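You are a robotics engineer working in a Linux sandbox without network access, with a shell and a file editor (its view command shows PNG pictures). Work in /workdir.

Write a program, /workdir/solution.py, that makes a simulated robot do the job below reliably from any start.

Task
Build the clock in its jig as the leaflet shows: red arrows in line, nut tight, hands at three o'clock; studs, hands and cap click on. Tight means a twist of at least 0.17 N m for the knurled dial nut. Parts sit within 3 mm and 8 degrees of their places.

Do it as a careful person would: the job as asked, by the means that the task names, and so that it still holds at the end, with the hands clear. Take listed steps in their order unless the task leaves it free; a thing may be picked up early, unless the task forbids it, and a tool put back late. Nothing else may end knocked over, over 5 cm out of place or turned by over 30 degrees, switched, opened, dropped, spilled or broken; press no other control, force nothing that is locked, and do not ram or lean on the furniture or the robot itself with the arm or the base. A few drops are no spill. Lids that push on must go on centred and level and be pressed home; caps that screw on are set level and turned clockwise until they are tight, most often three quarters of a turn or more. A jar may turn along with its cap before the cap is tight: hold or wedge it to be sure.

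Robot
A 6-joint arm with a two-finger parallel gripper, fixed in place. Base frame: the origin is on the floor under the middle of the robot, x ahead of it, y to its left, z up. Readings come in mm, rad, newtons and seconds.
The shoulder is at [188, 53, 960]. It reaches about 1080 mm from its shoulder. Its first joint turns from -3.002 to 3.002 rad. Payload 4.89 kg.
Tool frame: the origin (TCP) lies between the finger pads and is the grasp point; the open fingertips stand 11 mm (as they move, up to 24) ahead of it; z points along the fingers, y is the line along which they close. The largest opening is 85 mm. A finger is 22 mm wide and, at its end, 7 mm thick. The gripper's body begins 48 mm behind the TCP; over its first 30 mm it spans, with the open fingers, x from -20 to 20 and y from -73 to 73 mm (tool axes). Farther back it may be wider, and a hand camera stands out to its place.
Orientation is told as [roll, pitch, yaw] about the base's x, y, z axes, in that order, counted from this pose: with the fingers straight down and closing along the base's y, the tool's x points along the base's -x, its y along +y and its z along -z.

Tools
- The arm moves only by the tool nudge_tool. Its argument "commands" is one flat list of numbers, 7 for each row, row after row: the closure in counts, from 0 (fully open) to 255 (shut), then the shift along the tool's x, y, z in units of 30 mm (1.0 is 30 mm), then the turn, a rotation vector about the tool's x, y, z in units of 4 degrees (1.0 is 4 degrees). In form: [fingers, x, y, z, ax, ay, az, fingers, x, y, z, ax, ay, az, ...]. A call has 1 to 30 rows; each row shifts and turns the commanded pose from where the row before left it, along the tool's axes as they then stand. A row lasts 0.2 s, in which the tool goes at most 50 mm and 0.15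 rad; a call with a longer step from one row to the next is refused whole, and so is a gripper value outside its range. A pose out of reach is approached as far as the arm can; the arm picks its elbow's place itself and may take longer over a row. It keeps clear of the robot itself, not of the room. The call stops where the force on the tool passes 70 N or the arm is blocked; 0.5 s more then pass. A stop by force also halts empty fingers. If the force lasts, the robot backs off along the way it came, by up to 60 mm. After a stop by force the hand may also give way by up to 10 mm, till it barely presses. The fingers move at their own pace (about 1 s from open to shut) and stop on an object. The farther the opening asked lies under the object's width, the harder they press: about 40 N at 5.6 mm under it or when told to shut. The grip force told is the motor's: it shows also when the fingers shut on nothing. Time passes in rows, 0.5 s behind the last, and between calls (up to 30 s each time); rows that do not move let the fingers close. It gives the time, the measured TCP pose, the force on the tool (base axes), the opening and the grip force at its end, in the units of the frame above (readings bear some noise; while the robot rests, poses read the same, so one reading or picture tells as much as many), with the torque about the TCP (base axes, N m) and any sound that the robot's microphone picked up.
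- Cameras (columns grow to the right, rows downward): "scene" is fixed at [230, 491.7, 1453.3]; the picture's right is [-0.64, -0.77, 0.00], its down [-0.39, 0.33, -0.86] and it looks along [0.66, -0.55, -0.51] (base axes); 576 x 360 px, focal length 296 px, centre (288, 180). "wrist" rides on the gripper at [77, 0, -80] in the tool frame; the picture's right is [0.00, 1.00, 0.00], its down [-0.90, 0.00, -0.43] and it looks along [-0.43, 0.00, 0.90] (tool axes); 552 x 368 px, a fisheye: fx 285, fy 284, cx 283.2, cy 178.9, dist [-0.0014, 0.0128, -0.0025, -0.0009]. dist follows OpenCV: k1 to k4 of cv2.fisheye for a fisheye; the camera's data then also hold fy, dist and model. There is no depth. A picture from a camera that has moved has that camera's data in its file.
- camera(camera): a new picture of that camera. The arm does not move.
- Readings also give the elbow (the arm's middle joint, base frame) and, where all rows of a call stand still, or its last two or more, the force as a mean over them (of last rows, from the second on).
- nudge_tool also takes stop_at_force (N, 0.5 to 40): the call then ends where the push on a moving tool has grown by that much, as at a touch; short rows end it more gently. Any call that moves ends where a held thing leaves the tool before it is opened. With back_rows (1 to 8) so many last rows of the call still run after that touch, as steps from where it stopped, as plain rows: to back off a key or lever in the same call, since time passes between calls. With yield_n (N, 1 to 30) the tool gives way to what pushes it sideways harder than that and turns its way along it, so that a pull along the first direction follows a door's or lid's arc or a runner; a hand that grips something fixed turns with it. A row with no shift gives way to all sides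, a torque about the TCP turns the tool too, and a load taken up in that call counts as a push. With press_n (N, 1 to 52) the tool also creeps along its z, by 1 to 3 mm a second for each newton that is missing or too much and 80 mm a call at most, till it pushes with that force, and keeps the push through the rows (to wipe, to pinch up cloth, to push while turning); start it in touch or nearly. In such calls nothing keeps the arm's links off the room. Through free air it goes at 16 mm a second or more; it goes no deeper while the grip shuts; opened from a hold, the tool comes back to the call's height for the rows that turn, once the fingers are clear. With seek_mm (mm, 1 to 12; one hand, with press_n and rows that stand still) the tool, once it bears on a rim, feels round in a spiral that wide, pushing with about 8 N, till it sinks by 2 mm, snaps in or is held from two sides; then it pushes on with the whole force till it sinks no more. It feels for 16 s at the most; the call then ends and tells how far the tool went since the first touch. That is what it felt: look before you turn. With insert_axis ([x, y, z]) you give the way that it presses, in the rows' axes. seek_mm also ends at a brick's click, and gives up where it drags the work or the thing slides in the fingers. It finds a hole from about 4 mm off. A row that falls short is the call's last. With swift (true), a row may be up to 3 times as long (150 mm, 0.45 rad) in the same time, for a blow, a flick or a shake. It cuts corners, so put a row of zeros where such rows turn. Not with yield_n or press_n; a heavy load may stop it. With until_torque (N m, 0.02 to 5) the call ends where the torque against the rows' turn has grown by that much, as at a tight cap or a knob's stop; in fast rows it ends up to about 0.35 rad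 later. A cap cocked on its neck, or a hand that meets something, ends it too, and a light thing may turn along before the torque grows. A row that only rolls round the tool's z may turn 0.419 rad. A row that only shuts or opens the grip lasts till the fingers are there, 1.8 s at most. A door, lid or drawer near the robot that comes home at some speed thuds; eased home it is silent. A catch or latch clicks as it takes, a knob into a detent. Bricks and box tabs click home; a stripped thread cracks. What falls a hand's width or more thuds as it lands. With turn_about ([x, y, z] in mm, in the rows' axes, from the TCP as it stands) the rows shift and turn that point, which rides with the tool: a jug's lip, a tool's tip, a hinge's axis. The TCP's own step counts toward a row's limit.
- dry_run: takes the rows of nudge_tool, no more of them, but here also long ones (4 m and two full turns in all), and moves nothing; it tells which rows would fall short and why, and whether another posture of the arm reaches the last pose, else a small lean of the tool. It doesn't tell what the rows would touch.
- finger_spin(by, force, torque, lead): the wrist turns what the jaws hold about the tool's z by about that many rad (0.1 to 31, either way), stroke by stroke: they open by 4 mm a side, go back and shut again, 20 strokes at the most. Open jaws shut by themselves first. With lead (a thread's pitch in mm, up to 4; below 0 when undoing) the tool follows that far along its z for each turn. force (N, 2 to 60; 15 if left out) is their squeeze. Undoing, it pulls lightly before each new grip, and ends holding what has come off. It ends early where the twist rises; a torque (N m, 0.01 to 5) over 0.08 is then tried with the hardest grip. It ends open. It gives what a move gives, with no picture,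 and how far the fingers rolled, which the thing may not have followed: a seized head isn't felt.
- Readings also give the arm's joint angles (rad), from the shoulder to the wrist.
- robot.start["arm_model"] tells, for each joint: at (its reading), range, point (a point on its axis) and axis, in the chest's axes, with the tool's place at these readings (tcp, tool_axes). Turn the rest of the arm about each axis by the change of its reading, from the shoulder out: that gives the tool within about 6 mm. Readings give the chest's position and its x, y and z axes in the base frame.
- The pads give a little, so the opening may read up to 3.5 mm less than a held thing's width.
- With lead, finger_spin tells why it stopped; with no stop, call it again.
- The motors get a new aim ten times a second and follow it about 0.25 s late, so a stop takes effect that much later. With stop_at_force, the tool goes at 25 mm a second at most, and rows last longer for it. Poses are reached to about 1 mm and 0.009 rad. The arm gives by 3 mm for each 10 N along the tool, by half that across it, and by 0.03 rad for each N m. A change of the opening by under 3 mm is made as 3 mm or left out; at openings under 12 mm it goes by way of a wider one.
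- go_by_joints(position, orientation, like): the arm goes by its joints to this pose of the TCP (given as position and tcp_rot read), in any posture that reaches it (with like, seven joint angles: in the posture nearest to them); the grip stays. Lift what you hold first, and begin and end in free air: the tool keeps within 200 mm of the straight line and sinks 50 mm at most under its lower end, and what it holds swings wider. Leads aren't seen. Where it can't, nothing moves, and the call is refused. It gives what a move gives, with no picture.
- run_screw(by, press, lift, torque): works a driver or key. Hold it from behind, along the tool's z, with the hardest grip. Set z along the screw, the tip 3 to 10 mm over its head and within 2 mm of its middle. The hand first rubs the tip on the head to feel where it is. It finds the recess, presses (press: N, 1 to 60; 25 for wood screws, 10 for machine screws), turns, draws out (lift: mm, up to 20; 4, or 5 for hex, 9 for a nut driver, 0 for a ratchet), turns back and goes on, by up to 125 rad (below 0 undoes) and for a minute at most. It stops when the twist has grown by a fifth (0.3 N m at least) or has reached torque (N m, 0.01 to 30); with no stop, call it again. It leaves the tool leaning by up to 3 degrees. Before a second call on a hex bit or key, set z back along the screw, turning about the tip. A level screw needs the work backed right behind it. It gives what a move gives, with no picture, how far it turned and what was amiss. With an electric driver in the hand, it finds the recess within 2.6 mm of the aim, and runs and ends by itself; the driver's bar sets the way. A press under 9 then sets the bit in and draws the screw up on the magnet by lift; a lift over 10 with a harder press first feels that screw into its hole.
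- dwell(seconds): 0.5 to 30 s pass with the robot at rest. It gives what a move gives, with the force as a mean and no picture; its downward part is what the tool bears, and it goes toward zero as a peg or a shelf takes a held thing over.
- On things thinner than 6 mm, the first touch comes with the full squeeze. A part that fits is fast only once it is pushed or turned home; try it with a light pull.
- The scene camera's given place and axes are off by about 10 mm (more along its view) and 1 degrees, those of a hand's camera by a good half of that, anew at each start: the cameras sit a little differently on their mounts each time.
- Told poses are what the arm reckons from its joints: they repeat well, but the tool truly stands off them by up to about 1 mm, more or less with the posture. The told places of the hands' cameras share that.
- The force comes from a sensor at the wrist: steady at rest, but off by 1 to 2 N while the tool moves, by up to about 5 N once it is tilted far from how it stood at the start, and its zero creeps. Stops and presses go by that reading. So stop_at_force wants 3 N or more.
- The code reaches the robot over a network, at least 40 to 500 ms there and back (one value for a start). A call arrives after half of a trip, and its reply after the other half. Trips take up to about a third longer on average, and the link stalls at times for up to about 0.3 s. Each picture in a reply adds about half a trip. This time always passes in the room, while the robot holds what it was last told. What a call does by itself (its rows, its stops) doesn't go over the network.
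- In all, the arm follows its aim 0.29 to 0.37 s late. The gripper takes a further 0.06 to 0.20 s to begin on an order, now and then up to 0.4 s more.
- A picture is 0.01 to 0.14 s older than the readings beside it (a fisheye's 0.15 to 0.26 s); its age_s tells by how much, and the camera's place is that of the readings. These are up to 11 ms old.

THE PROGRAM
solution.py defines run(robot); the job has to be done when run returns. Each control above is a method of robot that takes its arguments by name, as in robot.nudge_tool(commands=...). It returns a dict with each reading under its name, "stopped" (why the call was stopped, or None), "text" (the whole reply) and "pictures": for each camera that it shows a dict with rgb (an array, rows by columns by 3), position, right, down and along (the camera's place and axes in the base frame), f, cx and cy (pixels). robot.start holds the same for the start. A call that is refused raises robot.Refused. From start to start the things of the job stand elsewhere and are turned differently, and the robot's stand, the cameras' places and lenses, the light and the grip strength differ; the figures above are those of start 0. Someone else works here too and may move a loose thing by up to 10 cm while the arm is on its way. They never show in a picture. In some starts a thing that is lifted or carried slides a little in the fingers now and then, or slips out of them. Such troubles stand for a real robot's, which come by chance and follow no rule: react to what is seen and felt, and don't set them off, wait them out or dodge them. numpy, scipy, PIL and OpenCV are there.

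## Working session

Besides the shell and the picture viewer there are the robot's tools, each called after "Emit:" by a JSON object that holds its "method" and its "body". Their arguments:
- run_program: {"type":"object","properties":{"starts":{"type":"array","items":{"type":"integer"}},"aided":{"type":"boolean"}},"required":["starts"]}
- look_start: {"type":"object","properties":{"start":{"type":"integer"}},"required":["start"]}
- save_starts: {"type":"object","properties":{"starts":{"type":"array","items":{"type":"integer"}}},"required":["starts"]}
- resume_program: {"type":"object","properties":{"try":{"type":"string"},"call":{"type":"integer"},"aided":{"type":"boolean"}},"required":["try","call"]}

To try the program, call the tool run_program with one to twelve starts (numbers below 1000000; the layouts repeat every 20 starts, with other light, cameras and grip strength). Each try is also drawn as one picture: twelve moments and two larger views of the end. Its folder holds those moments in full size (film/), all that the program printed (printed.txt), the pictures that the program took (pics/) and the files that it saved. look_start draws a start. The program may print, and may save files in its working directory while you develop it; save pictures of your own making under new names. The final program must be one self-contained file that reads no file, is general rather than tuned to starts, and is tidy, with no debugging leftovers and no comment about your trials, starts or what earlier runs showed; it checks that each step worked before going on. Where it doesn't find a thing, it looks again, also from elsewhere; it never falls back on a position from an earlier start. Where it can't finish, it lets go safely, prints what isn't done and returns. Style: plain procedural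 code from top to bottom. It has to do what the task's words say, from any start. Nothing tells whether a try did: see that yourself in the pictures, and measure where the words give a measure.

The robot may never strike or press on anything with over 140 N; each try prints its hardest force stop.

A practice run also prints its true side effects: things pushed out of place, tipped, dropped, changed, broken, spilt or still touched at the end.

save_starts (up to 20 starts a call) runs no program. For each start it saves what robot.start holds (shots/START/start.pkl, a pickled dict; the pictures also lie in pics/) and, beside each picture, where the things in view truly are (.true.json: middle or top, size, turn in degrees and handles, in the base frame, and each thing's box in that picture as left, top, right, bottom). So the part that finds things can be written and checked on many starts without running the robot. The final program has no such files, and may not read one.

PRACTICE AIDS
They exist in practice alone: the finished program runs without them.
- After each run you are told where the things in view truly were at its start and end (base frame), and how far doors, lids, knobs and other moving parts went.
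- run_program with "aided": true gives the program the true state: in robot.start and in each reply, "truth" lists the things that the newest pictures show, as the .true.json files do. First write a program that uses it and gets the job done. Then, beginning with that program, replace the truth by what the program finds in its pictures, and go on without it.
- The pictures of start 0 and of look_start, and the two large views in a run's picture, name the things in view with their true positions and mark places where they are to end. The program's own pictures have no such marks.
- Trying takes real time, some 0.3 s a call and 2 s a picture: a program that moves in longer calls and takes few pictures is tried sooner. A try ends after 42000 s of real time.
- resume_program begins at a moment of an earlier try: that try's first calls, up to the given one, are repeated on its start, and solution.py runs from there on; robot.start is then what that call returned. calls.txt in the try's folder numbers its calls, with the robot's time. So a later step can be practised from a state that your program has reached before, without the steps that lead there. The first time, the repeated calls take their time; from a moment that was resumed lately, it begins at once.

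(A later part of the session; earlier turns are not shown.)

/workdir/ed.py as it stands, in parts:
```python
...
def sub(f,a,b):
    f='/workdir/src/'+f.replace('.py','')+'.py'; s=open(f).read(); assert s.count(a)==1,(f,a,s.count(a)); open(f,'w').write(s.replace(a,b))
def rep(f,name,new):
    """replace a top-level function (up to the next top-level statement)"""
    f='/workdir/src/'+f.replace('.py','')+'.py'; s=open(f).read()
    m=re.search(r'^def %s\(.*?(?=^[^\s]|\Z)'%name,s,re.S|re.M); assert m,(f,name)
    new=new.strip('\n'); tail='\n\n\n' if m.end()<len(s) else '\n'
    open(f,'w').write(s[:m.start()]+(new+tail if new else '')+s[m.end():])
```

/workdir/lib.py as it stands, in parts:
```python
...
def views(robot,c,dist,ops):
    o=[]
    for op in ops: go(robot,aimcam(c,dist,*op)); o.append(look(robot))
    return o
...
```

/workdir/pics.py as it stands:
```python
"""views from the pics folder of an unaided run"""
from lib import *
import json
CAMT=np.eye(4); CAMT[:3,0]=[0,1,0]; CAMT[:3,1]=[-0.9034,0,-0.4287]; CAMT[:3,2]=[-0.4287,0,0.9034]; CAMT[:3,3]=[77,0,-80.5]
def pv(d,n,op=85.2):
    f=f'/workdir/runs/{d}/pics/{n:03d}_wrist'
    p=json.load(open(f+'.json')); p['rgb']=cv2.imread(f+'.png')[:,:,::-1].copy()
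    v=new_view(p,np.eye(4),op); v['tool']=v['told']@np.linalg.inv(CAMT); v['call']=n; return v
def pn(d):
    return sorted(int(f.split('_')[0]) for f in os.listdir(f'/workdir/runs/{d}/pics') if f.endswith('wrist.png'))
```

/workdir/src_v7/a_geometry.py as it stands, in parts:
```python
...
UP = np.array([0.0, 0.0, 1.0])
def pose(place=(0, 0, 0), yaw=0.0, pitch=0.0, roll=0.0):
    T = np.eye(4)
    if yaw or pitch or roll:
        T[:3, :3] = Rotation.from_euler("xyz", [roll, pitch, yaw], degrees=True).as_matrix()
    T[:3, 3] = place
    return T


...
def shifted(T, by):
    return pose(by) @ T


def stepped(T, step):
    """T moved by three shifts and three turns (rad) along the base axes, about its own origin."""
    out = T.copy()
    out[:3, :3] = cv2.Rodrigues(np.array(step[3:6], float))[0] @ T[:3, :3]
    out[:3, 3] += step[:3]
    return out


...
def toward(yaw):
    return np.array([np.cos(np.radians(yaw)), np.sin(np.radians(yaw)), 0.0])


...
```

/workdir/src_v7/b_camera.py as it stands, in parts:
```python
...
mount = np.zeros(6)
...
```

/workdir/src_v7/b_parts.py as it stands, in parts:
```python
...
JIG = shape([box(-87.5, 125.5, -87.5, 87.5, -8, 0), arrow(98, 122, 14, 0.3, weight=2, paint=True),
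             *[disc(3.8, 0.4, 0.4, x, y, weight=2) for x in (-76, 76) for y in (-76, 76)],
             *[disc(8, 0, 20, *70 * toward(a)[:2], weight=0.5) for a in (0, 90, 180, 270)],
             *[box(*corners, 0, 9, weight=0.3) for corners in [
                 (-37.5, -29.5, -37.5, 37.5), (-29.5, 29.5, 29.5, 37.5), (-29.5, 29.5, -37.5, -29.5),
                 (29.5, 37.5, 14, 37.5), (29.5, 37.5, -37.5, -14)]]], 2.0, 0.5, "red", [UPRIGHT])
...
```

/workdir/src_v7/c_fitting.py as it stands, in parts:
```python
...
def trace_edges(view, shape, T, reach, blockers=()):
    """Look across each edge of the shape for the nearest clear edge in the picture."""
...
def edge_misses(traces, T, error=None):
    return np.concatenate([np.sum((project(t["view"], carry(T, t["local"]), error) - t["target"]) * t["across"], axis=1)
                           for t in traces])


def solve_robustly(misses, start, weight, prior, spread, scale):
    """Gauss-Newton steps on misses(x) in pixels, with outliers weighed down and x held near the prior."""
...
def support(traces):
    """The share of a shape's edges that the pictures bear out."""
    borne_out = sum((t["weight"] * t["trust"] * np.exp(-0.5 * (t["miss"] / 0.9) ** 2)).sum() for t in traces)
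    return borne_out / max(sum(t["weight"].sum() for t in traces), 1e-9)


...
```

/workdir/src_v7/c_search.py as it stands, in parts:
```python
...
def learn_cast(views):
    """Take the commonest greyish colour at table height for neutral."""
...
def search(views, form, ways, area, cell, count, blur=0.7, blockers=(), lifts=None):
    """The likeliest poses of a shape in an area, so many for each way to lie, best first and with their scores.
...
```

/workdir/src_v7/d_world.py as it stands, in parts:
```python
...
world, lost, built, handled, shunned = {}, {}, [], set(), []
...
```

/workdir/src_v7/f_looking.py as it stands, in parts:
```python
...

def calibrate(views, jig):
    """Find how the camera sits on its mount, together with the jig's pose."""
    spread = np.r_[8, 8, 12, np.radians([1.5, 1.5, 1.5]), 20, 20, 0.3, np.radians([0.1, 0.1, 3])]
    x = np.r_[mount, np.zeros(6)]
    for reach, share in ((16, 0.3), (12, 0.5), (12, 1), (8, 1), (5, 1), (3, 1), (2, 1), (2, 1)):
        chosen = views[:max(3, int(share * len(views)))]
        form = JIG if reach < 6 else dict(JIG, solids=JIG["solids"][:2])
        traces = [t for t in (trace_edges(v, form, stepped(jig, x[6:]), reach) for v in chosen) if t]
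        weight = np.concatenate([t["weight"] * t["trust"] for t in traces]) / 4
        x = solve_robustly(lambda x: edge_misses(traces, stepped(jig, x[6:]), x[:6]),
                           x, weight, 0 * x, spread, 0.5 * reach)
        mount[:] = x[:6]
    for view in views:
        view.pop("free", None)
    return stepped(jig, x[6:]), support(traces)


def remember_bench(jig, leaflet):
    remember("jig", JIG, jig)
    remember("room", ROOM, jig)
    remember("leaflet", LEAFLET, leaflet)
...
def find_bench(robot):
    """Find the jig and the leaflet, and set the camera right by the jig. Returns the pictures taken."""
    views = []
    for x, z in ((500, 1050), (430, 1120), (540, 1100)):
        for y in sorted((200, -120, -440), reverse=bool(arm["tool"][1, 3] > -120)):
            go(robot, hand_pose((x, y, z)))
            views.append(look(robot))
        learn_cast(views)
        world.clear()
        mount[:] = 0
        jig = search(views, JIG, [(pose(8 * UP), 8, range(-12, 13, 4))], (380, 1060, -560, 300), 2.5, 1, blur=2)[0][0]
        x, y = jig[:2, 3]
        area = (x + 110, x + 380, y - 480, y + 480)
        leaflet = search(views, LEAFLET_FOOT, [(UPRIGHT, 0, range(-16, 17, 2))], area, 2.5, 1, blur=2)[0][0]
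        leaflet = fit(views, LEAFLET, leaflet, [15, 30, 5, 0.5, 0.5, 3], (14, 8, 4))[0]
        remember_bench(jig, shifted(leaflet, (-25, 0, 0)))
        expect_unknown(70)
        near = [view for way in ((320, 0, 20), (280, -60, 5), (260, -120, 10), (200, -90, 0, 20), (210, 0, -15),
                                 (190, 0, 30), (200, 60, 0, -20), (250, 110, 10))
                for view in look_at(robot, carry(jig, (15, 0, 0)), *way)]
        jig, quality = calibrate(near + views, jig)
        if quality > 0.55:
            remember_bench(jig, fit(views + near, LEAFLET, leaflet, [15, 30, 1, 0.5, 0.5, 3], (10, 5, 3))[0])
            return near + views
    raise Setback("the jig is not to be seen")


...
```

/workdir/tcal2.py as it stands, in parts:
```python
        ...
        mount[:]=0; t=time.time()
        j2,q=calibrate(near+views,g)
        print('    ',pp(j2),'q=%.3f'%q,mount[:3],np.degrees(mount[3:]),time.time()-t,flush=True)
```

```bash
cd /workdir && cat ed.py && python3 - <<'E'
from ed import *
rep('f_looking','calibrate','''def calibrate(views, jig):
    """Fit how the camera sits on its mount together with the jig's pose. Returns the fit's quality and the two."""
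    spread = np.r_[8, 8, 12, np.radians([1.5, 1.5, 1.5]), 20, 20, 0.3, np.radians([0.1, 0.1, 3])]
    x = np.zeros(12)
    for reach, share in ((16, 0.3), (12, 0.5), (12, 1), (8, 1), (5, 1), (3, 1), (2, 1), (2, 1)):
        mount[:] = x[:6]
        chosen = views[:max(3, int(share * len(views)))]
        form = JIG if reach < 6 else dict(JIG, solids=JIG["solids"][:2])
        traces = [t for t in (trace_edges(v, form, stepped(jig, x[6:]), reach) for v in chosen) if t]
        if not traces:
            break
        weight = np.concatenate([t["weight"] * t["trust"] for t in traces]) / 4
        x = solve_robustly(lambda x: edge_misses(traces, stepped(jig, x[6:]), x[:6]),
                           x, weight, 0 * x, spread, 0.5 * reach)
    return support(traces), stepped(jig, x[6:]), x[:6]


def rough_jig(views):
    return search(views, JIG, [(pose(8 * UP), 8, range(-12, 13, 4))], (380, 1060, -560, 300), 2.5, 1, blur=2)[0][0]
''')
sub('f_looking','''        jig = search(views, JIG, [(pose(8 * UP), 8, range(-12, 13, 4))], (380, 1060, -560, 300), 2.5, 1, blur=2)[0][0]
''','''        jig = rough_jig(views)
''')
sub('f_looking','''        jig, quality = calibrate(near + views, jig)
        if quality > 0.55:
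''','''        nearer = rough_jig(near[:3] or views)
        guesses = [jig, nearer] + [shifted(nearer, 12 * toward(way)) for way in range(0, 360, 90)]
        quality, jig, mount[:] = max((calibrate(near + views, T) for T in guesses), key=lambda found: found[0])
        for view in near + views:
            view.pop("free", None)
        if quality > 0.55:
''')
E
cat > tcal.py <<'E'
from pics import *
import sys,lib
for d in sys.argv[1:]:
    ns=pn(d)[1:12]
    vs=[pv(d,n) for n in ns]; views,near=vs[:3],vs[3:]
    learn_cast(views); world.clear(); mount[:]=0
    jig = rough_jig(views); nearer=rough_jig(near[:3])
    guesses = [jig, nearer] + [shifted(nearer, 12 * toward(way)) for way in range(0, 360, 90)]
    r=[calibrate(near+views,T) for T in guesses]
    q,j2,m=max(r,key=lambda f:f[0])
    print(d,j2[:3,3],np.array([a[0] for a in r]),flush=True)
E
python3 tcal.py 042_start32{0..9} 037_start27{0..9} 038_start26{0..9}
```

```text
import re
def sub(f,a,b):
    f='/workdir/src/'+f.replace('.py','')+'.py'; s=open(f).read(); assert s.count(a)==1,(f,a,s.count(a)); open(f,'w').write(s.replace(a,b))
def rep(f,name,new):
    """replace a top-level function (up to the next top-level statement)"""
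    f='/workdir/src/'+f.replace('.py','')+'.py'; s=open(f).read()
    m=re.search(r'^def %s\(.*?(?=^[^\s]|\Z)'%name,s,re.S|re.M); assert m,(f,name)
    new=new.strip('\n'); tail='\n\n\n' if m.end()<len(s) else '\n'
    open(f,'w').write(s[:m.start()]+(new+tail if new else '')+s[m.end():])
042_start320 [ 710.43 -199.71  748.74] [0.77 0.77 0.17 0.77 0.77 0.77]
042_start321 [659.9  -99.23 748.16] [0.77 0.77 0.77 0.77 0.77 0.77]
042_start322 [ 560.05 -150.28  748.6 ] [0.79 0.79 0.79 0.79 0.79 0.79]
042_start323 [ 709.71 -199.73  748.25] [0.77 0.77 0.77 0.76 0.77 0.77]
042_start324 [659.35 -99.11 748.28] [0.79 0.79 0.79 0.79 0.79 0.79]
042_start325 [609.34 -50.55 748.01] [0.81 0.81 0.81 0.81 0.81 0.81]
042_start326 [ 759.17 -150.35  747.92] [0.13 0.79 0.79 0.79 0.79 0.79]
042_start327 [ 709.59 -199.8   748.83] [0.79 0.79 0.79 0.79 0.79 0.79]
042_start328 [709.51 -50.3  748.55] [0.84 0.84 0.84 0.84 0.84 0.84]
042_start329 [ 760.17 -200.1   748.33] [0.82 0.82 0.82 0.82 0.82 0.82]
037_start270 [ 559.88 -150.39  748.81] [0.83 0.83 0.83 0.83 0.83 0.83]
037_start271 [ 660.22 -199.74  748.41] [0.78 0.78 0.78 0.78 0.78 0.78]
037_start272 [ 709.74 -199.76  748.57] [0.76 0.76 0.11 0.76 0.76 0.76]
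037_start273 [ 710.53 -199.96  748.72] [0.82 0.82 0.82 0.82 0.82 0.82]
037_start274 [ 610.21 -100.07  748.38] [0.42 0.76 0.76 0.76 0.27 0.76]
037_start275 [ 709.89 -249.22  748.36] [0.79 0.79 0.79 0.79 0.79 0.79]
037_start276 [610.1  -49.81 748.64] [0.74 0.74 0.74 0.74 0.74 0.74]
037_start277 [ 659.92 -199.7   748.93] [0.81 0.81 0.19 0.81 0.81 0.81]
037_start278 [ 709.24 -150.02  748.37] [0.81 0.81 0.81 0.81 0.81 0.81]
037_start279 [ 609.13 -199.48  748.65] [0.77 0.77 0.77 0.77 0.77 0.76]
038_start260 [ 710.33 -199.15  748.83] [0.84 0.84 0.22 0.84 0.84 0.84]
038_start261 [ 659.71 -100.02  748.15] [0.8 0.8 0.8 0.8 0.8 0.8]
038_start262 [ 559.43 -149.3   748.57] [0.83 0.83 0.83 0.83 0.83 0.83]
038_start263 [ 709.88 -199.35  748.32] [0.78 0.78 0.78 0.78 0.78 0.78]
038_start264 [659.63 -99.59 748.41] [0.77 0.77 0.77 0.77 0.77 0.77]
038_start265 [608.87 -49.8  748.47] [0.78 0.78 0.78 0.78 0.78 0.78]
038_start266 [ 759.59 -149.7   748.73] [0.77 0.77 0.77 0.77 0.77 0.77]
038_start267 [ 709.8  -199.92  748.29] [0.8 0.8 0.8 0.8 0.8 0.8]
038_start268 [710.19 -49.86 748.26] [0.79 0.79 0.79 0.79 0.79 0.79]
038_start269 [ 759.92 -199.73  749.  ] [0.79 0.79 0.79 0.79 0.79 0.79]
```

```bash
cd /workdir && cat src/h_handling.py
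```

```text
# ---------------------------------------------------------------- taking, carrying and setting down


def correct(robot, goal):
    """Move by what is missing to the goal; the arm takes its aim in whole millimetres. False if nothing is."""
    missing = np.round(0.8 * (goal[:3, 3] - arm["tool"][:3, 3]))
    if not missing.any() and angle_between(arm["tool"], goal) < 0.6:
        return False
    go(robot, stepped(arm["aim"], np.r_[missing, turn_between(arm["tool"], goal)]), step=10, turn=4)
    return True


def descend(robot, goal, step=2):
    """Go straight down to the goal's height, or until something is touched twice. Returns the height that is left."""
    for tries in range(6):
        before = arm["tool"][2, 3]
        arrived = go(robot, raised(arm["aim"], goal[2, 3] - before), step=step, stop_at_force=5)
        left = arm["tool"][2, 3] - goal[2, 3]
        if arrived or left < 2 or (tries and before - arm["tool"][2, 3] < 1):
            break
        step = 1
    return left


def rise(robot, by):
    if not go(robot, raised(arm["aim"], by), step=9):
        raise Setback(f"the arm was stopped as it rose ({arm['reply']['stopped']})")


def push_down(robot, force, rows=6, **options):
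    """Press straight down with a force, and then ease off."""
    down = (-arm["aim"][2, :3]).tolist()
    follow(robot, [arm["aim"]] * rows, press_n=force, insert_axis=down, **options)
    if still_held():
        follow(robot, [arm["aim"]] * 6, press_n=3, insert_axis=down)


def sight_again(robot, name, spread):
    """Make sure that a part is still in its place, and take its pose from here."""
    T, quality = likeness([look(robot)], name, pose_of(name), spread, expected=True)
    if quality < 0.2 or gap(T, pose_of(name)) > (6 if quality > 0.5 else 3):
        forget(name)
        raise Setback(f"the {name} is no longer where it was")
    remember(name, FORMS[name], T)


def hold(name, grip, looks=()):
    """Note how a part sits in the fingers, and the pictures that show it so."""
    arm.update(held=name, grip=grip, load=filling(FORMS[name], grip), looks=list(looks))
    if not looks:
        arm["first_grip"] = grip


def empty_hand():
    lost[arm["held"]] = arm["tool"] @ arm["grip"]
    arm.update(held=None, grip=None, load=(), width=-1.0)


def shut_on(robot, name, grip, width, exact=True):
    set_fingers(robot, 0)
    forget(name)
    if not (width - 4.5 < opening() < width + 4 or (not exact and opening() > 3)):
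        missed = opening()
        shunned.append(arm["tool"])
        set_fingers(robot, max(missed, width) + 8)
        raise Setback(f"the fingers closed to {missed} mm on the {name}")
    hold(name, grip)
    handled.add(name)
    arm.update(width=opening(), snapped=False)


def let_go(robot):
    set_fingers(robot, arm["width"] + 7)
    empty_hand()


def still_held():
    return opening() > arm["width"] / 2


def ends_seen(view, form, T):
    """How well a picture bears out those edges of a held part that move when it slides."""
    trace = trace_edges(view, form, T, 2)
    return support([dict(trace, weight=trace["weight"] * trace["across"][:, 1] ** 2)]) if trace else 0.0


def dial_in_hand(view):
    """The held dial shows edge-on, as a strip. The strip's two ends tell where its middle is."""
    eye, middle = eye_of(view), carry(arm["grip"], DIAL["middle"])
    angles = np.radians(np.arange(-66, 16, 0.1))
    lines = np.array([np.c_[eye[0] + 160 * np.sin(angles), y + 0 * angles, eye[2] + 160 * np.cos(angles)]
                      for y in (-1, 0, 1)])
    colours = sample(view["smooth"], project(view, lines)).mean(axis=0)
    step = np.linalg.norm(np.roll(colours, 2, 0) - np.roll(colours, -2, 0), axis=1)
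    step /= np.linalg.norm(colours, axis=1) + 30
    edge = step / (step + 0.1)
    shifts = np.array(list(product(np.arange(-4, 4.1, 0.2), [0], np.arange(-4, 14.1, 0.2))))
    x, _, z = (middle + shifts - eye).T
    merit = -0.02 * shifts[:, 0] ** 2 - 0.01 * abs(shifts[:, 2])
    for side in (1, -1):
        within = np.max([np.roll(edge, side * k) for k in range(7, 40)], axis=0)
        merit += np.interp(np.arctan2(x, z) + side * np.arcsin(85 / np.hypot(x, z)), angles, edge - 0.7 * within)
    if arm["looks"] and merit.max() < merit[np.linalg.norm(shifts, axis=1) < 0.9].max() + 0.2:
        return arm["grip"]
    return shifted(arm["grip"], shifts[merit.argmax()])


def on_the_pads(form, T):
    """Whether a part at this pose in the tool's frame would still be held."""
    corners = form["solids"][0]["corners"]
    widths = corners @ arm["first_grip"][1, :3]
    x, _, z = carry(T, corners[widths > widths.max() - 0.1]).T
    return x.min() < 11 and x.max() > -11 and z.min() < fingertip(arm["width"]) + 0.5


def check_grip(view):
    """See how the part sits in the fingers.

    The camera rides with the part and tells little along its line of sight. So the part is taken to sit
    about as it was grasped, unless a slide or swing under its weight fits the picture clearly better.
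    """
    name, first = arm["held"], arm["first_grip"]
    if not still_held():
        raise Setback(f"the {name} has slipped out")
    form = FORMS[name]
    view = dict(view, told=inverse(view["tool"]) @ view["told"], tool=np.eye(4),
                down=unit(-view["tool"][2, :3] * [1, 0, 1]))
    looks = arm["looks"] + [view]
    if name == "dial":
        return hold(name, dial_in_hand(view), looks)
    turns = [0.1] * 3 if form["turned"] else [0.5, 1, 1]
    best = fit(looks, form, first, [0.8, 0.4, 0.15, *turns], (4, 3, 2, 2))[0]
    best_merit = ends_seen(view, form, best) - 0.02 * gap(best, first) ** 2
    tips, paint = (0, 0, fingertip(arm["width"]) - 4), paint_share([view], form, best)
    swings = [0] if form["turned"] else [0, -8, 8, -16, 16, -25, 25]
    downs = [view["down"]] + [other["down"] for other in looks[-2:-1] if other["down"] @ view["down"] < 0.9]
    for down, slide, swing in product(downs, range(0, 13, 2), swings):
        guess = shifted(turned_about(tips, (0, 1, 0), swing) @ arm["grip"], slide * down)
        free = [0.15, 0.4, 1.5, turns[0], 3 if swing else 0.1, turns[2]]
        T = fit([view], form, guess, free, (3, 2, 2), axes=np.c_[cross((0, 1, 0), down), (0, 1, 0), down])[0]
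        merit = ends_seen(view, form, T) - 0.12 - 0.004 * slide - 0.06 * bool(swing)
        slid = (T - first)[:3, 3] @ down > 2.2 or angle_between(T, first) > 4
        if merit > best_merit and slid and on_the_pads(form, T) and paint_share([view], form, T) >= 0.85 * paint - 0.05:
            best, best_merit, looks = T, merit, []
    hold(name, best, looks)


def pick(robot, name, grasp):
    set_fingers(robot, grasp["open"])
    travel(robot, raised(pose_of(name) @ grasp["tool"], 35))
    sight_again(robot, name, [1.5, 1.5, 0.3, 0.3, 0.3, 2])
    tool = pose_of(name) @ grasp["tool"]
    correct(robot, raised(tool, 35))
    if descend(robot, tool) > 3:
        forget(name)
        shunned.append(tool)
        raise Setback(f"the fingers met something over the {name}")
    off = (inverse(arm["tool"]) @ tool)[:3, 3] * [1, 0, 1]
    shut_on(robot, name, pose(off) @ grasp["grip"], grasp["width"], grasp["exact"])
    rise(robot, 45)
    if grasp["exact"]:
        check_grip(look(robot))


def put_down(robot):
    """Lay the held part on a free spot."""
    name = arm["held"]
    goals = parking_goals(name, arm["grip"], arm["width"], free_spots(name, arm["tool"][:3, 3]))
    goal, room, _ = best_goal(name, arm["grip"], arm["width"], goals)
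    if room < -20:
        raise Setback(f"there is no place for the {name}")
    tool = goal @ inverse(arm["grip"])
    travel(robot, raised(tool, 25))
    descend(robot, raised(tool, -2))
    let_go(robot)
    rise(robot, 40)


def drag(robot, name, tool, shift):
    """Press lightly on a part with the shut fingertips and draw it along."""
    set_fingers(robot, 0)
    travel(robot, raised(tool, 35))
    sight_again(robot, name, [1.5, 1.5, 0.3, 0.3, 0.3, 2])
    correct(robot, raised(tool, 35))
    handled.add(name)
    shunned.append(tool)
    forget(name)
    descend(robot, raised(tool, -2))
    go(robot, raised(arm["aim"], -1.5))
    go(robot, shifted(arm["aim"], shift), step=3, stop_at_force=12)
    lost[name] = shifted(lost[name], (arm["tool"] - tool)[:3, 3] * [1, 1, 0])
    rise(robot, 40)


def lay_dial(robot, seat, bearing):
    poses = dial_release_poses(arm["aim"], seat, bearing)
    set_fingers(robot, 14)
    empty_hand()
    lost["dial"] = seat
    follow(robot, poses, [counts_for(min(DIAL_GAP, 14 + i)) for i in range(len(poses))])
    rise(robot, 60)


def put_dial_back(robot):
    """Lay the held dial where it was taken: on the bare table it could not be picked up again."""
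    bearing = heading(inverse(arm["grip"])[:3, 3])
    tool = dial_over_seat(lost["dial"], bearing) @ inverse(arm["grip"])
    travel(robot, raised(tool, 40))
    descend(robot, tool)
    lay_dial(robot, lost["dial"], bearing)


def track(views, names, spread, blockers, turns=(0,)):
    """Shift these things, as one, to where the pictures show them. They may have turned by about one of the turns."""
    frame = pose_of(names[0])
    parts = [part for name in names for part in placed(world[name]["form"], inverse(frame) @ pose_of(name))]
    blockers = [*blockers, *solids_but("room", *names)]
    found = [fit(views, shape(parts, 1.2, 0.4), frame @ pose(yaw=turn), spread, (5, 3, 2, 2), blockers)
             for turn in turns]
    T, quality, _ = max(found, key=lambda result: result[1])
    if quality > 0.3:
        for name in names:
            remember(name, world[name]["form"], T @ inverse(frame) @ pose_of(name))
    return quality


def track_clock(views, blockers=()):
    """Follow the clock as the pictures show it from here.

    It has some play in its jig, but until the dial is on, a single picture may show too little of it to tell.
    The dial turns along with the nut, by more than its edges can be followed.
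    """
    if "dial" not in built:
        track(views, ["jig", *built], [1, 1, 0.2, 0.02, 0.02, 0.02], blockers)
    if "dial" in built or (built and len(views) > 1):
        turns = range(-10, 11, 2) if "dial" in built and len(views) > 1 else [0]
        track(views, built, [1.5, 1.5, 0.4, 0.05, 0.05, 2], blockers, turns)


def hover(robot, goal_of, height):
    """Hold the part exactly this high over the pose that goal_of() gives. Returns the tool's pose down there."""
    travel(robot, raised(goal_of() @ inverse(arm["grip"]), height + 20))
    for turn in range(4):
        view = look(robot)
        check_grip(view)
        track_clock([view], placed(FORMS[arm["held"]], view["tool"] @ arm["grip"]))
        home = goal_of() @ inverse(arm["grip"])
        if turn == 3 or not correct(robot, raised(home, height)):
            return home


def lower_into_place(robot, home, slack):
    """Lower the held part until it is within slack of home, feeling for the hole where it bears on a rim."""
    for _ in range(3):
        if descend(robot, home, 1) <= slack or arm["snapped"] or not still_held():
            break
        push_down(robot, 8, rows=2, seek_mm=2)
        if arm["tool"][2, 3] - home[2, 3] <= slack or np.linalg.norm((arm["tool"] - home)[:2, 3]) > 3.5:
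            break
    return still_held() and (arm["snapped"] or arm["tool"][2, 3] - home[2, 3] <= slack)


def feel_for_hole(robot, home, slack):
    """Lower a held stud. Where its peg bears on the dial, lift it and try a little aside: dragging would twist it."""
    along, across = unit(home[:3, 2] * [1, 1, 0]), unit(home[:3, 1] * [1, 1, 0])
    touches = []
    for a, b in ((0, 0), (1, 0), (-1, 0), (0, 1), (0, -1), (2, 0), (-2, 0), (1, 1), (-1, -1), (1, -1), (-1, 1)):
        if touches:
            rise(robot, max(touches) - touches[-1] + 3)
            place = home[:3, 3] + 1.1 * (a * along + b * across)
            go(robot, shifted(arm["aim"], np.round(place - arm["tool"][:3, 3]) * [1, 1, 0]))
        touches.append(descend(robot, home, 1))
        sunk = touches[-1] <= slack or touches[-1] < min(max(touches) - 3.3, slack + 2.5)
        if sunk or arm["snapped"] or not still_held():
            return still_held()
    return False


def recover(robot):
    """After a setback: back off upward, put down what is still held, and unfold the wrist."""
    rest(robot)
    arm["aim"] = arm["tool"]
    if arm["held"] and not still_held():
        empty_hand()
    go(robot, raised(arm["aim"], np.clip(900 - arm["aim"][2, 3], 5, 50)), step=5, stop_at_force=15)
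    if arm["held"] == "dial":
        put_dial_back(robot)
    elif arm["held"]:
        put_down(robot)
    fold_wrist(robot, 1)
```

```bash
cd /workdir; cat src/i_steps.py
```

```text
# ---------------------------------------------------------------- the steps of the job


def from_the_clock(point):
    return np.linalg.norm((point - pose_of("jig")[:3, 3])[:2])


def ways_in_the_clock(name, views):
    """Poses in which a part may have come down in or near its seat."""
    seat = seats(name)[0][0]
    if "stud" in name:
        return [raised(pose(hole), up) for hole in free_holes(name, STUD_HOLES) for up in (0, 3)]
    heights = dict(movement=(0, 9), hanger=(0, 8, 20), dial=(0, 10), nut=(0, 2, NUT_ON_THREAD, 9, 12, 19))
    turns = [0] if FORMS[name]["turned"] else range(0, 360, 10)
    ways = [raised(seat, height) @ pose(yaw=turn) for height in heights.get(name, (0, 3, 7, 14)) for turn in turns]
    if name == "hanger":
        x, y = seat[:2, 3]
        area = (x - 90, x + 90, y - 90, y + 90)
        ways += [T for T, _ in search(views, HANGER, [(pose(18 * UP), 19, turns)], area, 1.0, 4)]
    return ways


def look_at_seat(robot, name, enough=0.55):
    """See whether and how a part sits in the clock. Any way but the right one needs a likeness of enough."""
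    seat, spread = seats(name)[0][0], [2, 2, 2, 3, 3, 5]
    set_fingers(robot, 85)
    views = close_views(robot, name, seat, (-60, 60))
    track_clock(views, placed(FORMS[name], seat))
    T, quality = likeness(views, name, seats(name)[0][0], spread, expected=True)
    if quality < 0.45 or name == "nut":
        found = [likeness(views, name, guess, spread, (6, 4, 2), True) for guess in ways_in_the_clock(name, views)]
        T, quality = likeness(views, name, max(found, key=lambda pair: pair[1])[0], spread, (3, 2), True)
        if quality < enough:
            return
    remember(name, FORMS[name], T)


def check_nut_on_thread():
    """A nut that lies upside down slides past its thread, down to the dial."""
    T = pose_of("nut")
    if from_the_clock(T[:3, 3]) < 4 and T[2, 2] > 0 and T[2, 3] < DIAL_FACE + NUT_ON_THREAD / 2:
        remember("nut", NUT, turned_over(T))


def seek(robot, name):
    """Look for a thing round about its last place, and then all over the table."""
    set_fingers(robot, 85)
    place = lost.get(name, pose_of("jig"))[:3, 3] * [1, 1, 0] + TABLE * UP
    low = [*FORMS, "jig", "dial rest"]
    take_stock(robot, [name], [view for turn in (-60, 60) for view in look_at(robot, place, 250, turn, 5, but=low)])
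    if name not in world:
        lost.pop(name, None)


def find(robot, name):
    """Make sure of where the part is that comes next."""
    near_clock = name in lost and from_the_clock(lost[name][:3, 3]) < 100
    if name not in world and near_clock:
        look_at_seat(robot, name)
    if name not in world:
        seek(robot, name)
    if name not in world and near_clock:
        look_at_seat(robot, name, 0.35)
    if name not in world:
        raise DeadEnd(f"the {name} is not to be seen")


def park(robot, name):
    """Move a part to a free spot, where it can be taken from any side, and turn it toward its usual rest.

    A part that can't be grasped where it lies is only dragged some way toward the open.
    """
    spots = free_spots(name, middle_of(name))
    grasps = [dict(grasp, cost=grasp["cost"] + way_to_lay(name, grasp["grip"], grasp["width"])[1])
              for grasp in exact_grasps(name) + rough_grasps(name) if (pose_of(name) @ grasp["tool"])[2, 2] < -0.2]
    grasp, _ = best_grasp(name, grasps, lambda grasp: parking_goals(name, grasp["grip"], grasp["width"], spots))
    if grasp:
        pick(robot, name, grasp)
        put_down(robot)
        if not grasp["exact"]:
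            shunned.append(arm["tool"])
    elif way_out := best_drag(name):
        drag(robot, name, *way_out)
    else:
        forget(name)
        raise Setback(f"there is no room to take the {name}")
    set_fingers(robot, 85)
    identify(robot, name, lost[name])


def clear_jig(robot, but):
    """Move away the small parts that lie where the clock is to be."""
    for _ in range(12):
        for name in loose_things():
            if name in lost and name not in world and name != but:
                seek(robot, name)
        near = [name for name in small_parts() if name in world and name != but
                and from_the_clock(middle_of(name)) < 105 + FORMS[name]["size"]]
        if not near:
            return
        park(robot, max(near, key=lambda name: middle_of(name)[2]))
    raise Setback("the jig is not clear")


def height_over_seat(name):
    return pose_of(name)[2, 3] - seats(name)[0][0][2, 3]


def sits_right(name, degrees=5):
    """Whether a part is in its seat, or as near as it gets before it is pressed or screwed home."""
    T = pose_of(name)
    seat = min((goal for goal, _ in seats(name)), key=lambda goal: angle_between(goal, T))
    loose = name == "nut" or "stud" in name
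    return (np.linalg.norm((T - seat)[:2, 3]) < 3 and -2 < height_over_seat(name) < (8 if loose else 2.5)
            and tilt_of(T) < (12 if loose else 5)
            and (FORMS[name]["turned"] or abs(wrap(heading(T[:3, 0]) - heading(seat[:3, 0]))) < degrees))


def insert(robot, name):
    """Bring the held part into its seat and let go."""
    goal, room, _ = best_goal(name, arm["grip"], arm["width"], releases(name))
    if room < -2:
        raise Setback(f"the {name} does not sit well in the fingers")

    def goal_of():
        return min((T for T, _ in releases(name)), key=lambda T: angle_between(T, goal))

    height = 12 if name == "movement" else 9 if "stud" in name else SHAFT_TIP + 4 - goal[2, 3]
    for _ in range(3):
        home = hover(robot, goal_of, height)
        if (feel_for_hole if "stud" in name else lower_into_place)(robot, raised(home, -1.5), 3.5):
            break
        if not still_held():
            raise Setback(f"the {name} has slipped out")
        rise(robot, home[2, 3] + height + 10 - arm["tool"][2, 3])
    else:
        shunned.append(home)
        raise Setback(f"the {name} does not go into its place")
    for force in (15, 30) if "hand" in name or name == "cap" else ():
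        if not arm["snapped"]:
            push_down(robot, force)
    let_go(robot)
    rise(robot, 45)


def transfer(robot, name, least_room):
    """Take a part to its seat, or to a free spot if it needs a better grasp."""
    goals = releases(name)
    grasp, room = best_grasp(name, exact_grasps(name), lambda grasp: goals)
    if grasp is None or room < least_room:
        park(robot, name)
    else:
        pick(robot, name, grasp)
        insert(robot, name)


def take_dial(robot, bearing, flip):
    def pick_pose(raised_by=0):
        return dial_pick_pose(pose_of("dial"), bearing, flip, raised_by)

    back = pose((0, 0, -40))
    set_fingers(robot, DIAL_GAP)
    travel(robot, raised(pick_pose() @ back, 50))
    go(robot, pick_pose() @ back, step=10, stop_at_force=6)
    sight_again(robot, "dial", [1.5, 1.5, 0.3, 0.1, 0.1, 0.5])
    start = pick_pose() @ back
    correct(robot, start)
    try:
        if not go(robot, arm["aim"] @ inverse(back), step=5, stop_at_force=4):
            raise Setback("the hand met something on its way to the dial's rim")
        follow(robot, [pick_pose(angle) for angle in range(1, 13)])
        lifted = [pick_pose(angle) for angle in np.linspace(13, DIAL_SLOPE, 7)]
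        shut_on(robot, "dial", inverse(rim_tool(bearing, flip)), 9)
    except Setback:
        go(robot, arm["aim"] @ back, step=8)
        shunned.append(start)
        raise
    follow(robot, lifted)
    arm["width"] = 6.0
    rise(robot, 70)
    check_grip(look(robot))


def transfer_dial(robot):
    side, bearing, flip, room = best_rim_grasp()
    if room < 1.5 and (part := in_the_way_to_dial(room)):
        return park(robot, part)
    if room < 0:
        raise Setback("there is no room to take the dial")
    fold_wrist(robot, side)
    take_dial(robot, bearing, flip)
    for _ in range(3):
        home = hover(robot, lambda: dial_over_seat(seats("dial")[0][0], bearing), SHAFT_TIP + 5 - 768 - DIAL_DROP)
        if lower_into_place(robot, home, 2.5):
            break
        rise(robot, 40)
    else:
        raise Setback("the dial does not go over the shaft")
    lay_dial(robot, seats("dial")[0][0], bearing)
    fold_wrist(robot, 1)


def seat_part(robot, name):
    for rounds in range(7):
        if "dial" not in built:
            clear_jig(robot, name)
        find(robot, name)
        if name == "nut":
            check_nut_on_thread()
        if sits_right(name):
            built.append(name)
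            return
        if name == "dial":
            transfer_dial(robot)
        else:
            transfer(robot, name, 1.5 if rounds == 0 else -2)
    raise Setback(f"the {name} is not in its place")


def upright_over(name, place, width):
    """An upright tool pose at a place in the clock, turned so that it has the most room."""
    poses = [hand_pose(place, heading(place - SHOULDER) + turn) for turn in (0, -30, 30, -60, 60, -90, 90, -120, 120)]
    touched = [name, "movement", "dial"]
    return max(poses, key=lambda T: room_along([T, raised(T, 10), raised(T, 30)], width, but=touched, enough=6))


def stand_over(robot, name, height, width):
    """Hold the upright hand exactly over a part in the clock, with its fingertips this high."""
    def goal():
        return upright_over(name, np.array([*pose_of(name)[:2, 3], height + fingertip(width)]), width)

    set_fingers(robot, width)
    travel(robot, raised(goal(), 15))
    track_clock([look(robot)])
    correct(robot, goal())


def tighten_nut(robot, name):
    grip_height = DIAL_FACE + 2.5 + fingertip(24)
    stand_over(robot, name, SHAFT_TIP + 3, 36)
    place = np.array([*arm["tool"][:2, 3], grip_height])
    if descend(robot, pose(place)) > 2:
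        raise Setback("the fingers met something beside the nut")
    for _ in range(9):
        reply = note(robot.finger_spin(by=6.28, force=20, torque=0.25, lead=1.0))
        arm.update(aim=arm["tool"], counts=counts_for(opening()))
        if reply["stopped"]:
            break
        correct(robot, hand_pose(place, heading(-arm["tool"][:3, 0])))
    tight = "torque asked" in str(reply["stopped"])
    rise(robot, 45)
    look_at_seat(robot, name)
    if not tight or pose_of(name)[2, 3] > DIAL_FACE + 1.5:
        raise Setback("the nut is not tight on the dial")


def press_home(robot, name):
    """Press a part with the fingertips until it clicks; they straddle the shaft where it sticks out."""
    top = pose_of(name)[2, 3] + FORMS[name]["corners"][:, 2].max()
    width = {"hour hand": 7, "minute hand": 6}.get(name, 0)
    stand_over(robot, name, top + 8 if width == 0 else SHAFT_TIP + 4, width)
    if descend(robot, pose((0, 0, top - 6 + fingertip(width)))) < 1:
        raise Setback(f"the fingertips did not meet the {name}")
    for force in (15, 30, 45, 52):
        if not arm["snapped"]:
            push_down(robot, force)
    rise(robot, 30)


def click_on(robot, name):
    """Seat a part and see that it clicks. Without a click, it has to be seen right down after the hardest push."""
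    if name in built:
        built.remove(name)
        if name in world:
            forget(name)
    seat_part(robot, name)
    if not arm["snapped"]:
        press_home(robot, name)
    if not arm["snapped"]:
        forget(name)
        built.remove(name)
        find(robot, name)
        if not sits_right(name) or height_over_seat(name) > 0.7:
            raise Setback(f"the {name} did not click")
        built.append(name)
    arm["snapped"] = False


def inspect(robot, name):
    """A last look at the clock."""
    set_fingers(robot, 85)
    views = close_views(robot, "dial", pose_of("dial"))
    track_clock(views)
    amiss = []
    for part in built[built.index("dial"):]:
        T, quality = likeness(views, part, pose_of(part), [1, 1, 1, 1, 1, 3], expected=True)
        remember(part, FORMS[part], T)
        if (quality < 0.25 and part != "nut") or not sits_right(part, 8):
            amiss.append(part)
    if amiss:
        raise DeadEnd(f"these parts do not look right: {', '.join(amiss)}")


def survey(robot, name):
    views = find_bench(robot)
    take_stock(robot, loose_things(), views + tour(robot, 0))


def check_table(robot, name):
    """Make sure of where all parts are: one that lay on the jig would be shut in under the dial."""
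    set_fingers(robot, 85)
    take_stock(robot, loose_things(), tour(robot, 0))


def attempt(robot, step, name):
    """Do a step, and after a setback begin it afresh."""
    for tries in range(8):
        try:
            if tries:
                recover(robot)
            if tries and built:
                set_fingers(robot, 85)
                track_clock(close_views(robot, "movement", pose_of("movement"), (-60, 60)))
            return step(robot, name)
        except DeadEnd:
            raise
        except (Setback, robot.Refused) as why:
            print(f"{name}: {why}")
    raise Setback(f"the {name} keeps failing")


def withdraw(robot):
    """Let go of what is still held, on the table if that can be done, and take the hand up and away."""
    try:
        recover(robot)
    except (Setback, robot.Refused):
        if arm["held"]:
            descend(robot, pose((0, 0, TABLE)), 4)
            let_go(robot)
    go(robot, raised(arm["aim"], np.clip(1000 - arm["aim"][2, 3], 1, 150)), stop_at_force=15)


STEPS = [(survey, "table"), (seat_part, "movement"), (seat_part, "hanger"), (check_table, "dial"),
         (seat_part, "dial"), (seat_part, "nut"), (tighten_nut, "nut"),
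         *[(click_on, name) for name in ["white stud", *BRASS_STUDS, "hour hand", "minute hand", "cap"]],
         (inspect, "clock")]


def run(robot):
    for store in (world, lost, built, handled, shunned):
        store.clear()
    arm.update(counts=0.0, held=None, grip=None, load=(), width=-1.0, snapped=False, offsets=[])
    note(robot.start)
    arm["aim"] = arm["tool"]
    for number, (step, name) in enumerate(STEPS):
        try:
            attempt(robot, step, name)
        except Setback as why:
            left = [name] if step is inspect else dict.fromkeys(part for _, part in STEPS[max(number, 1):-1])
            print(f"Stopped: {why}. Not done: {', '.join(left)}.")
            break
    else:
        print("The clock is built.")
    withdraw(robot)
```

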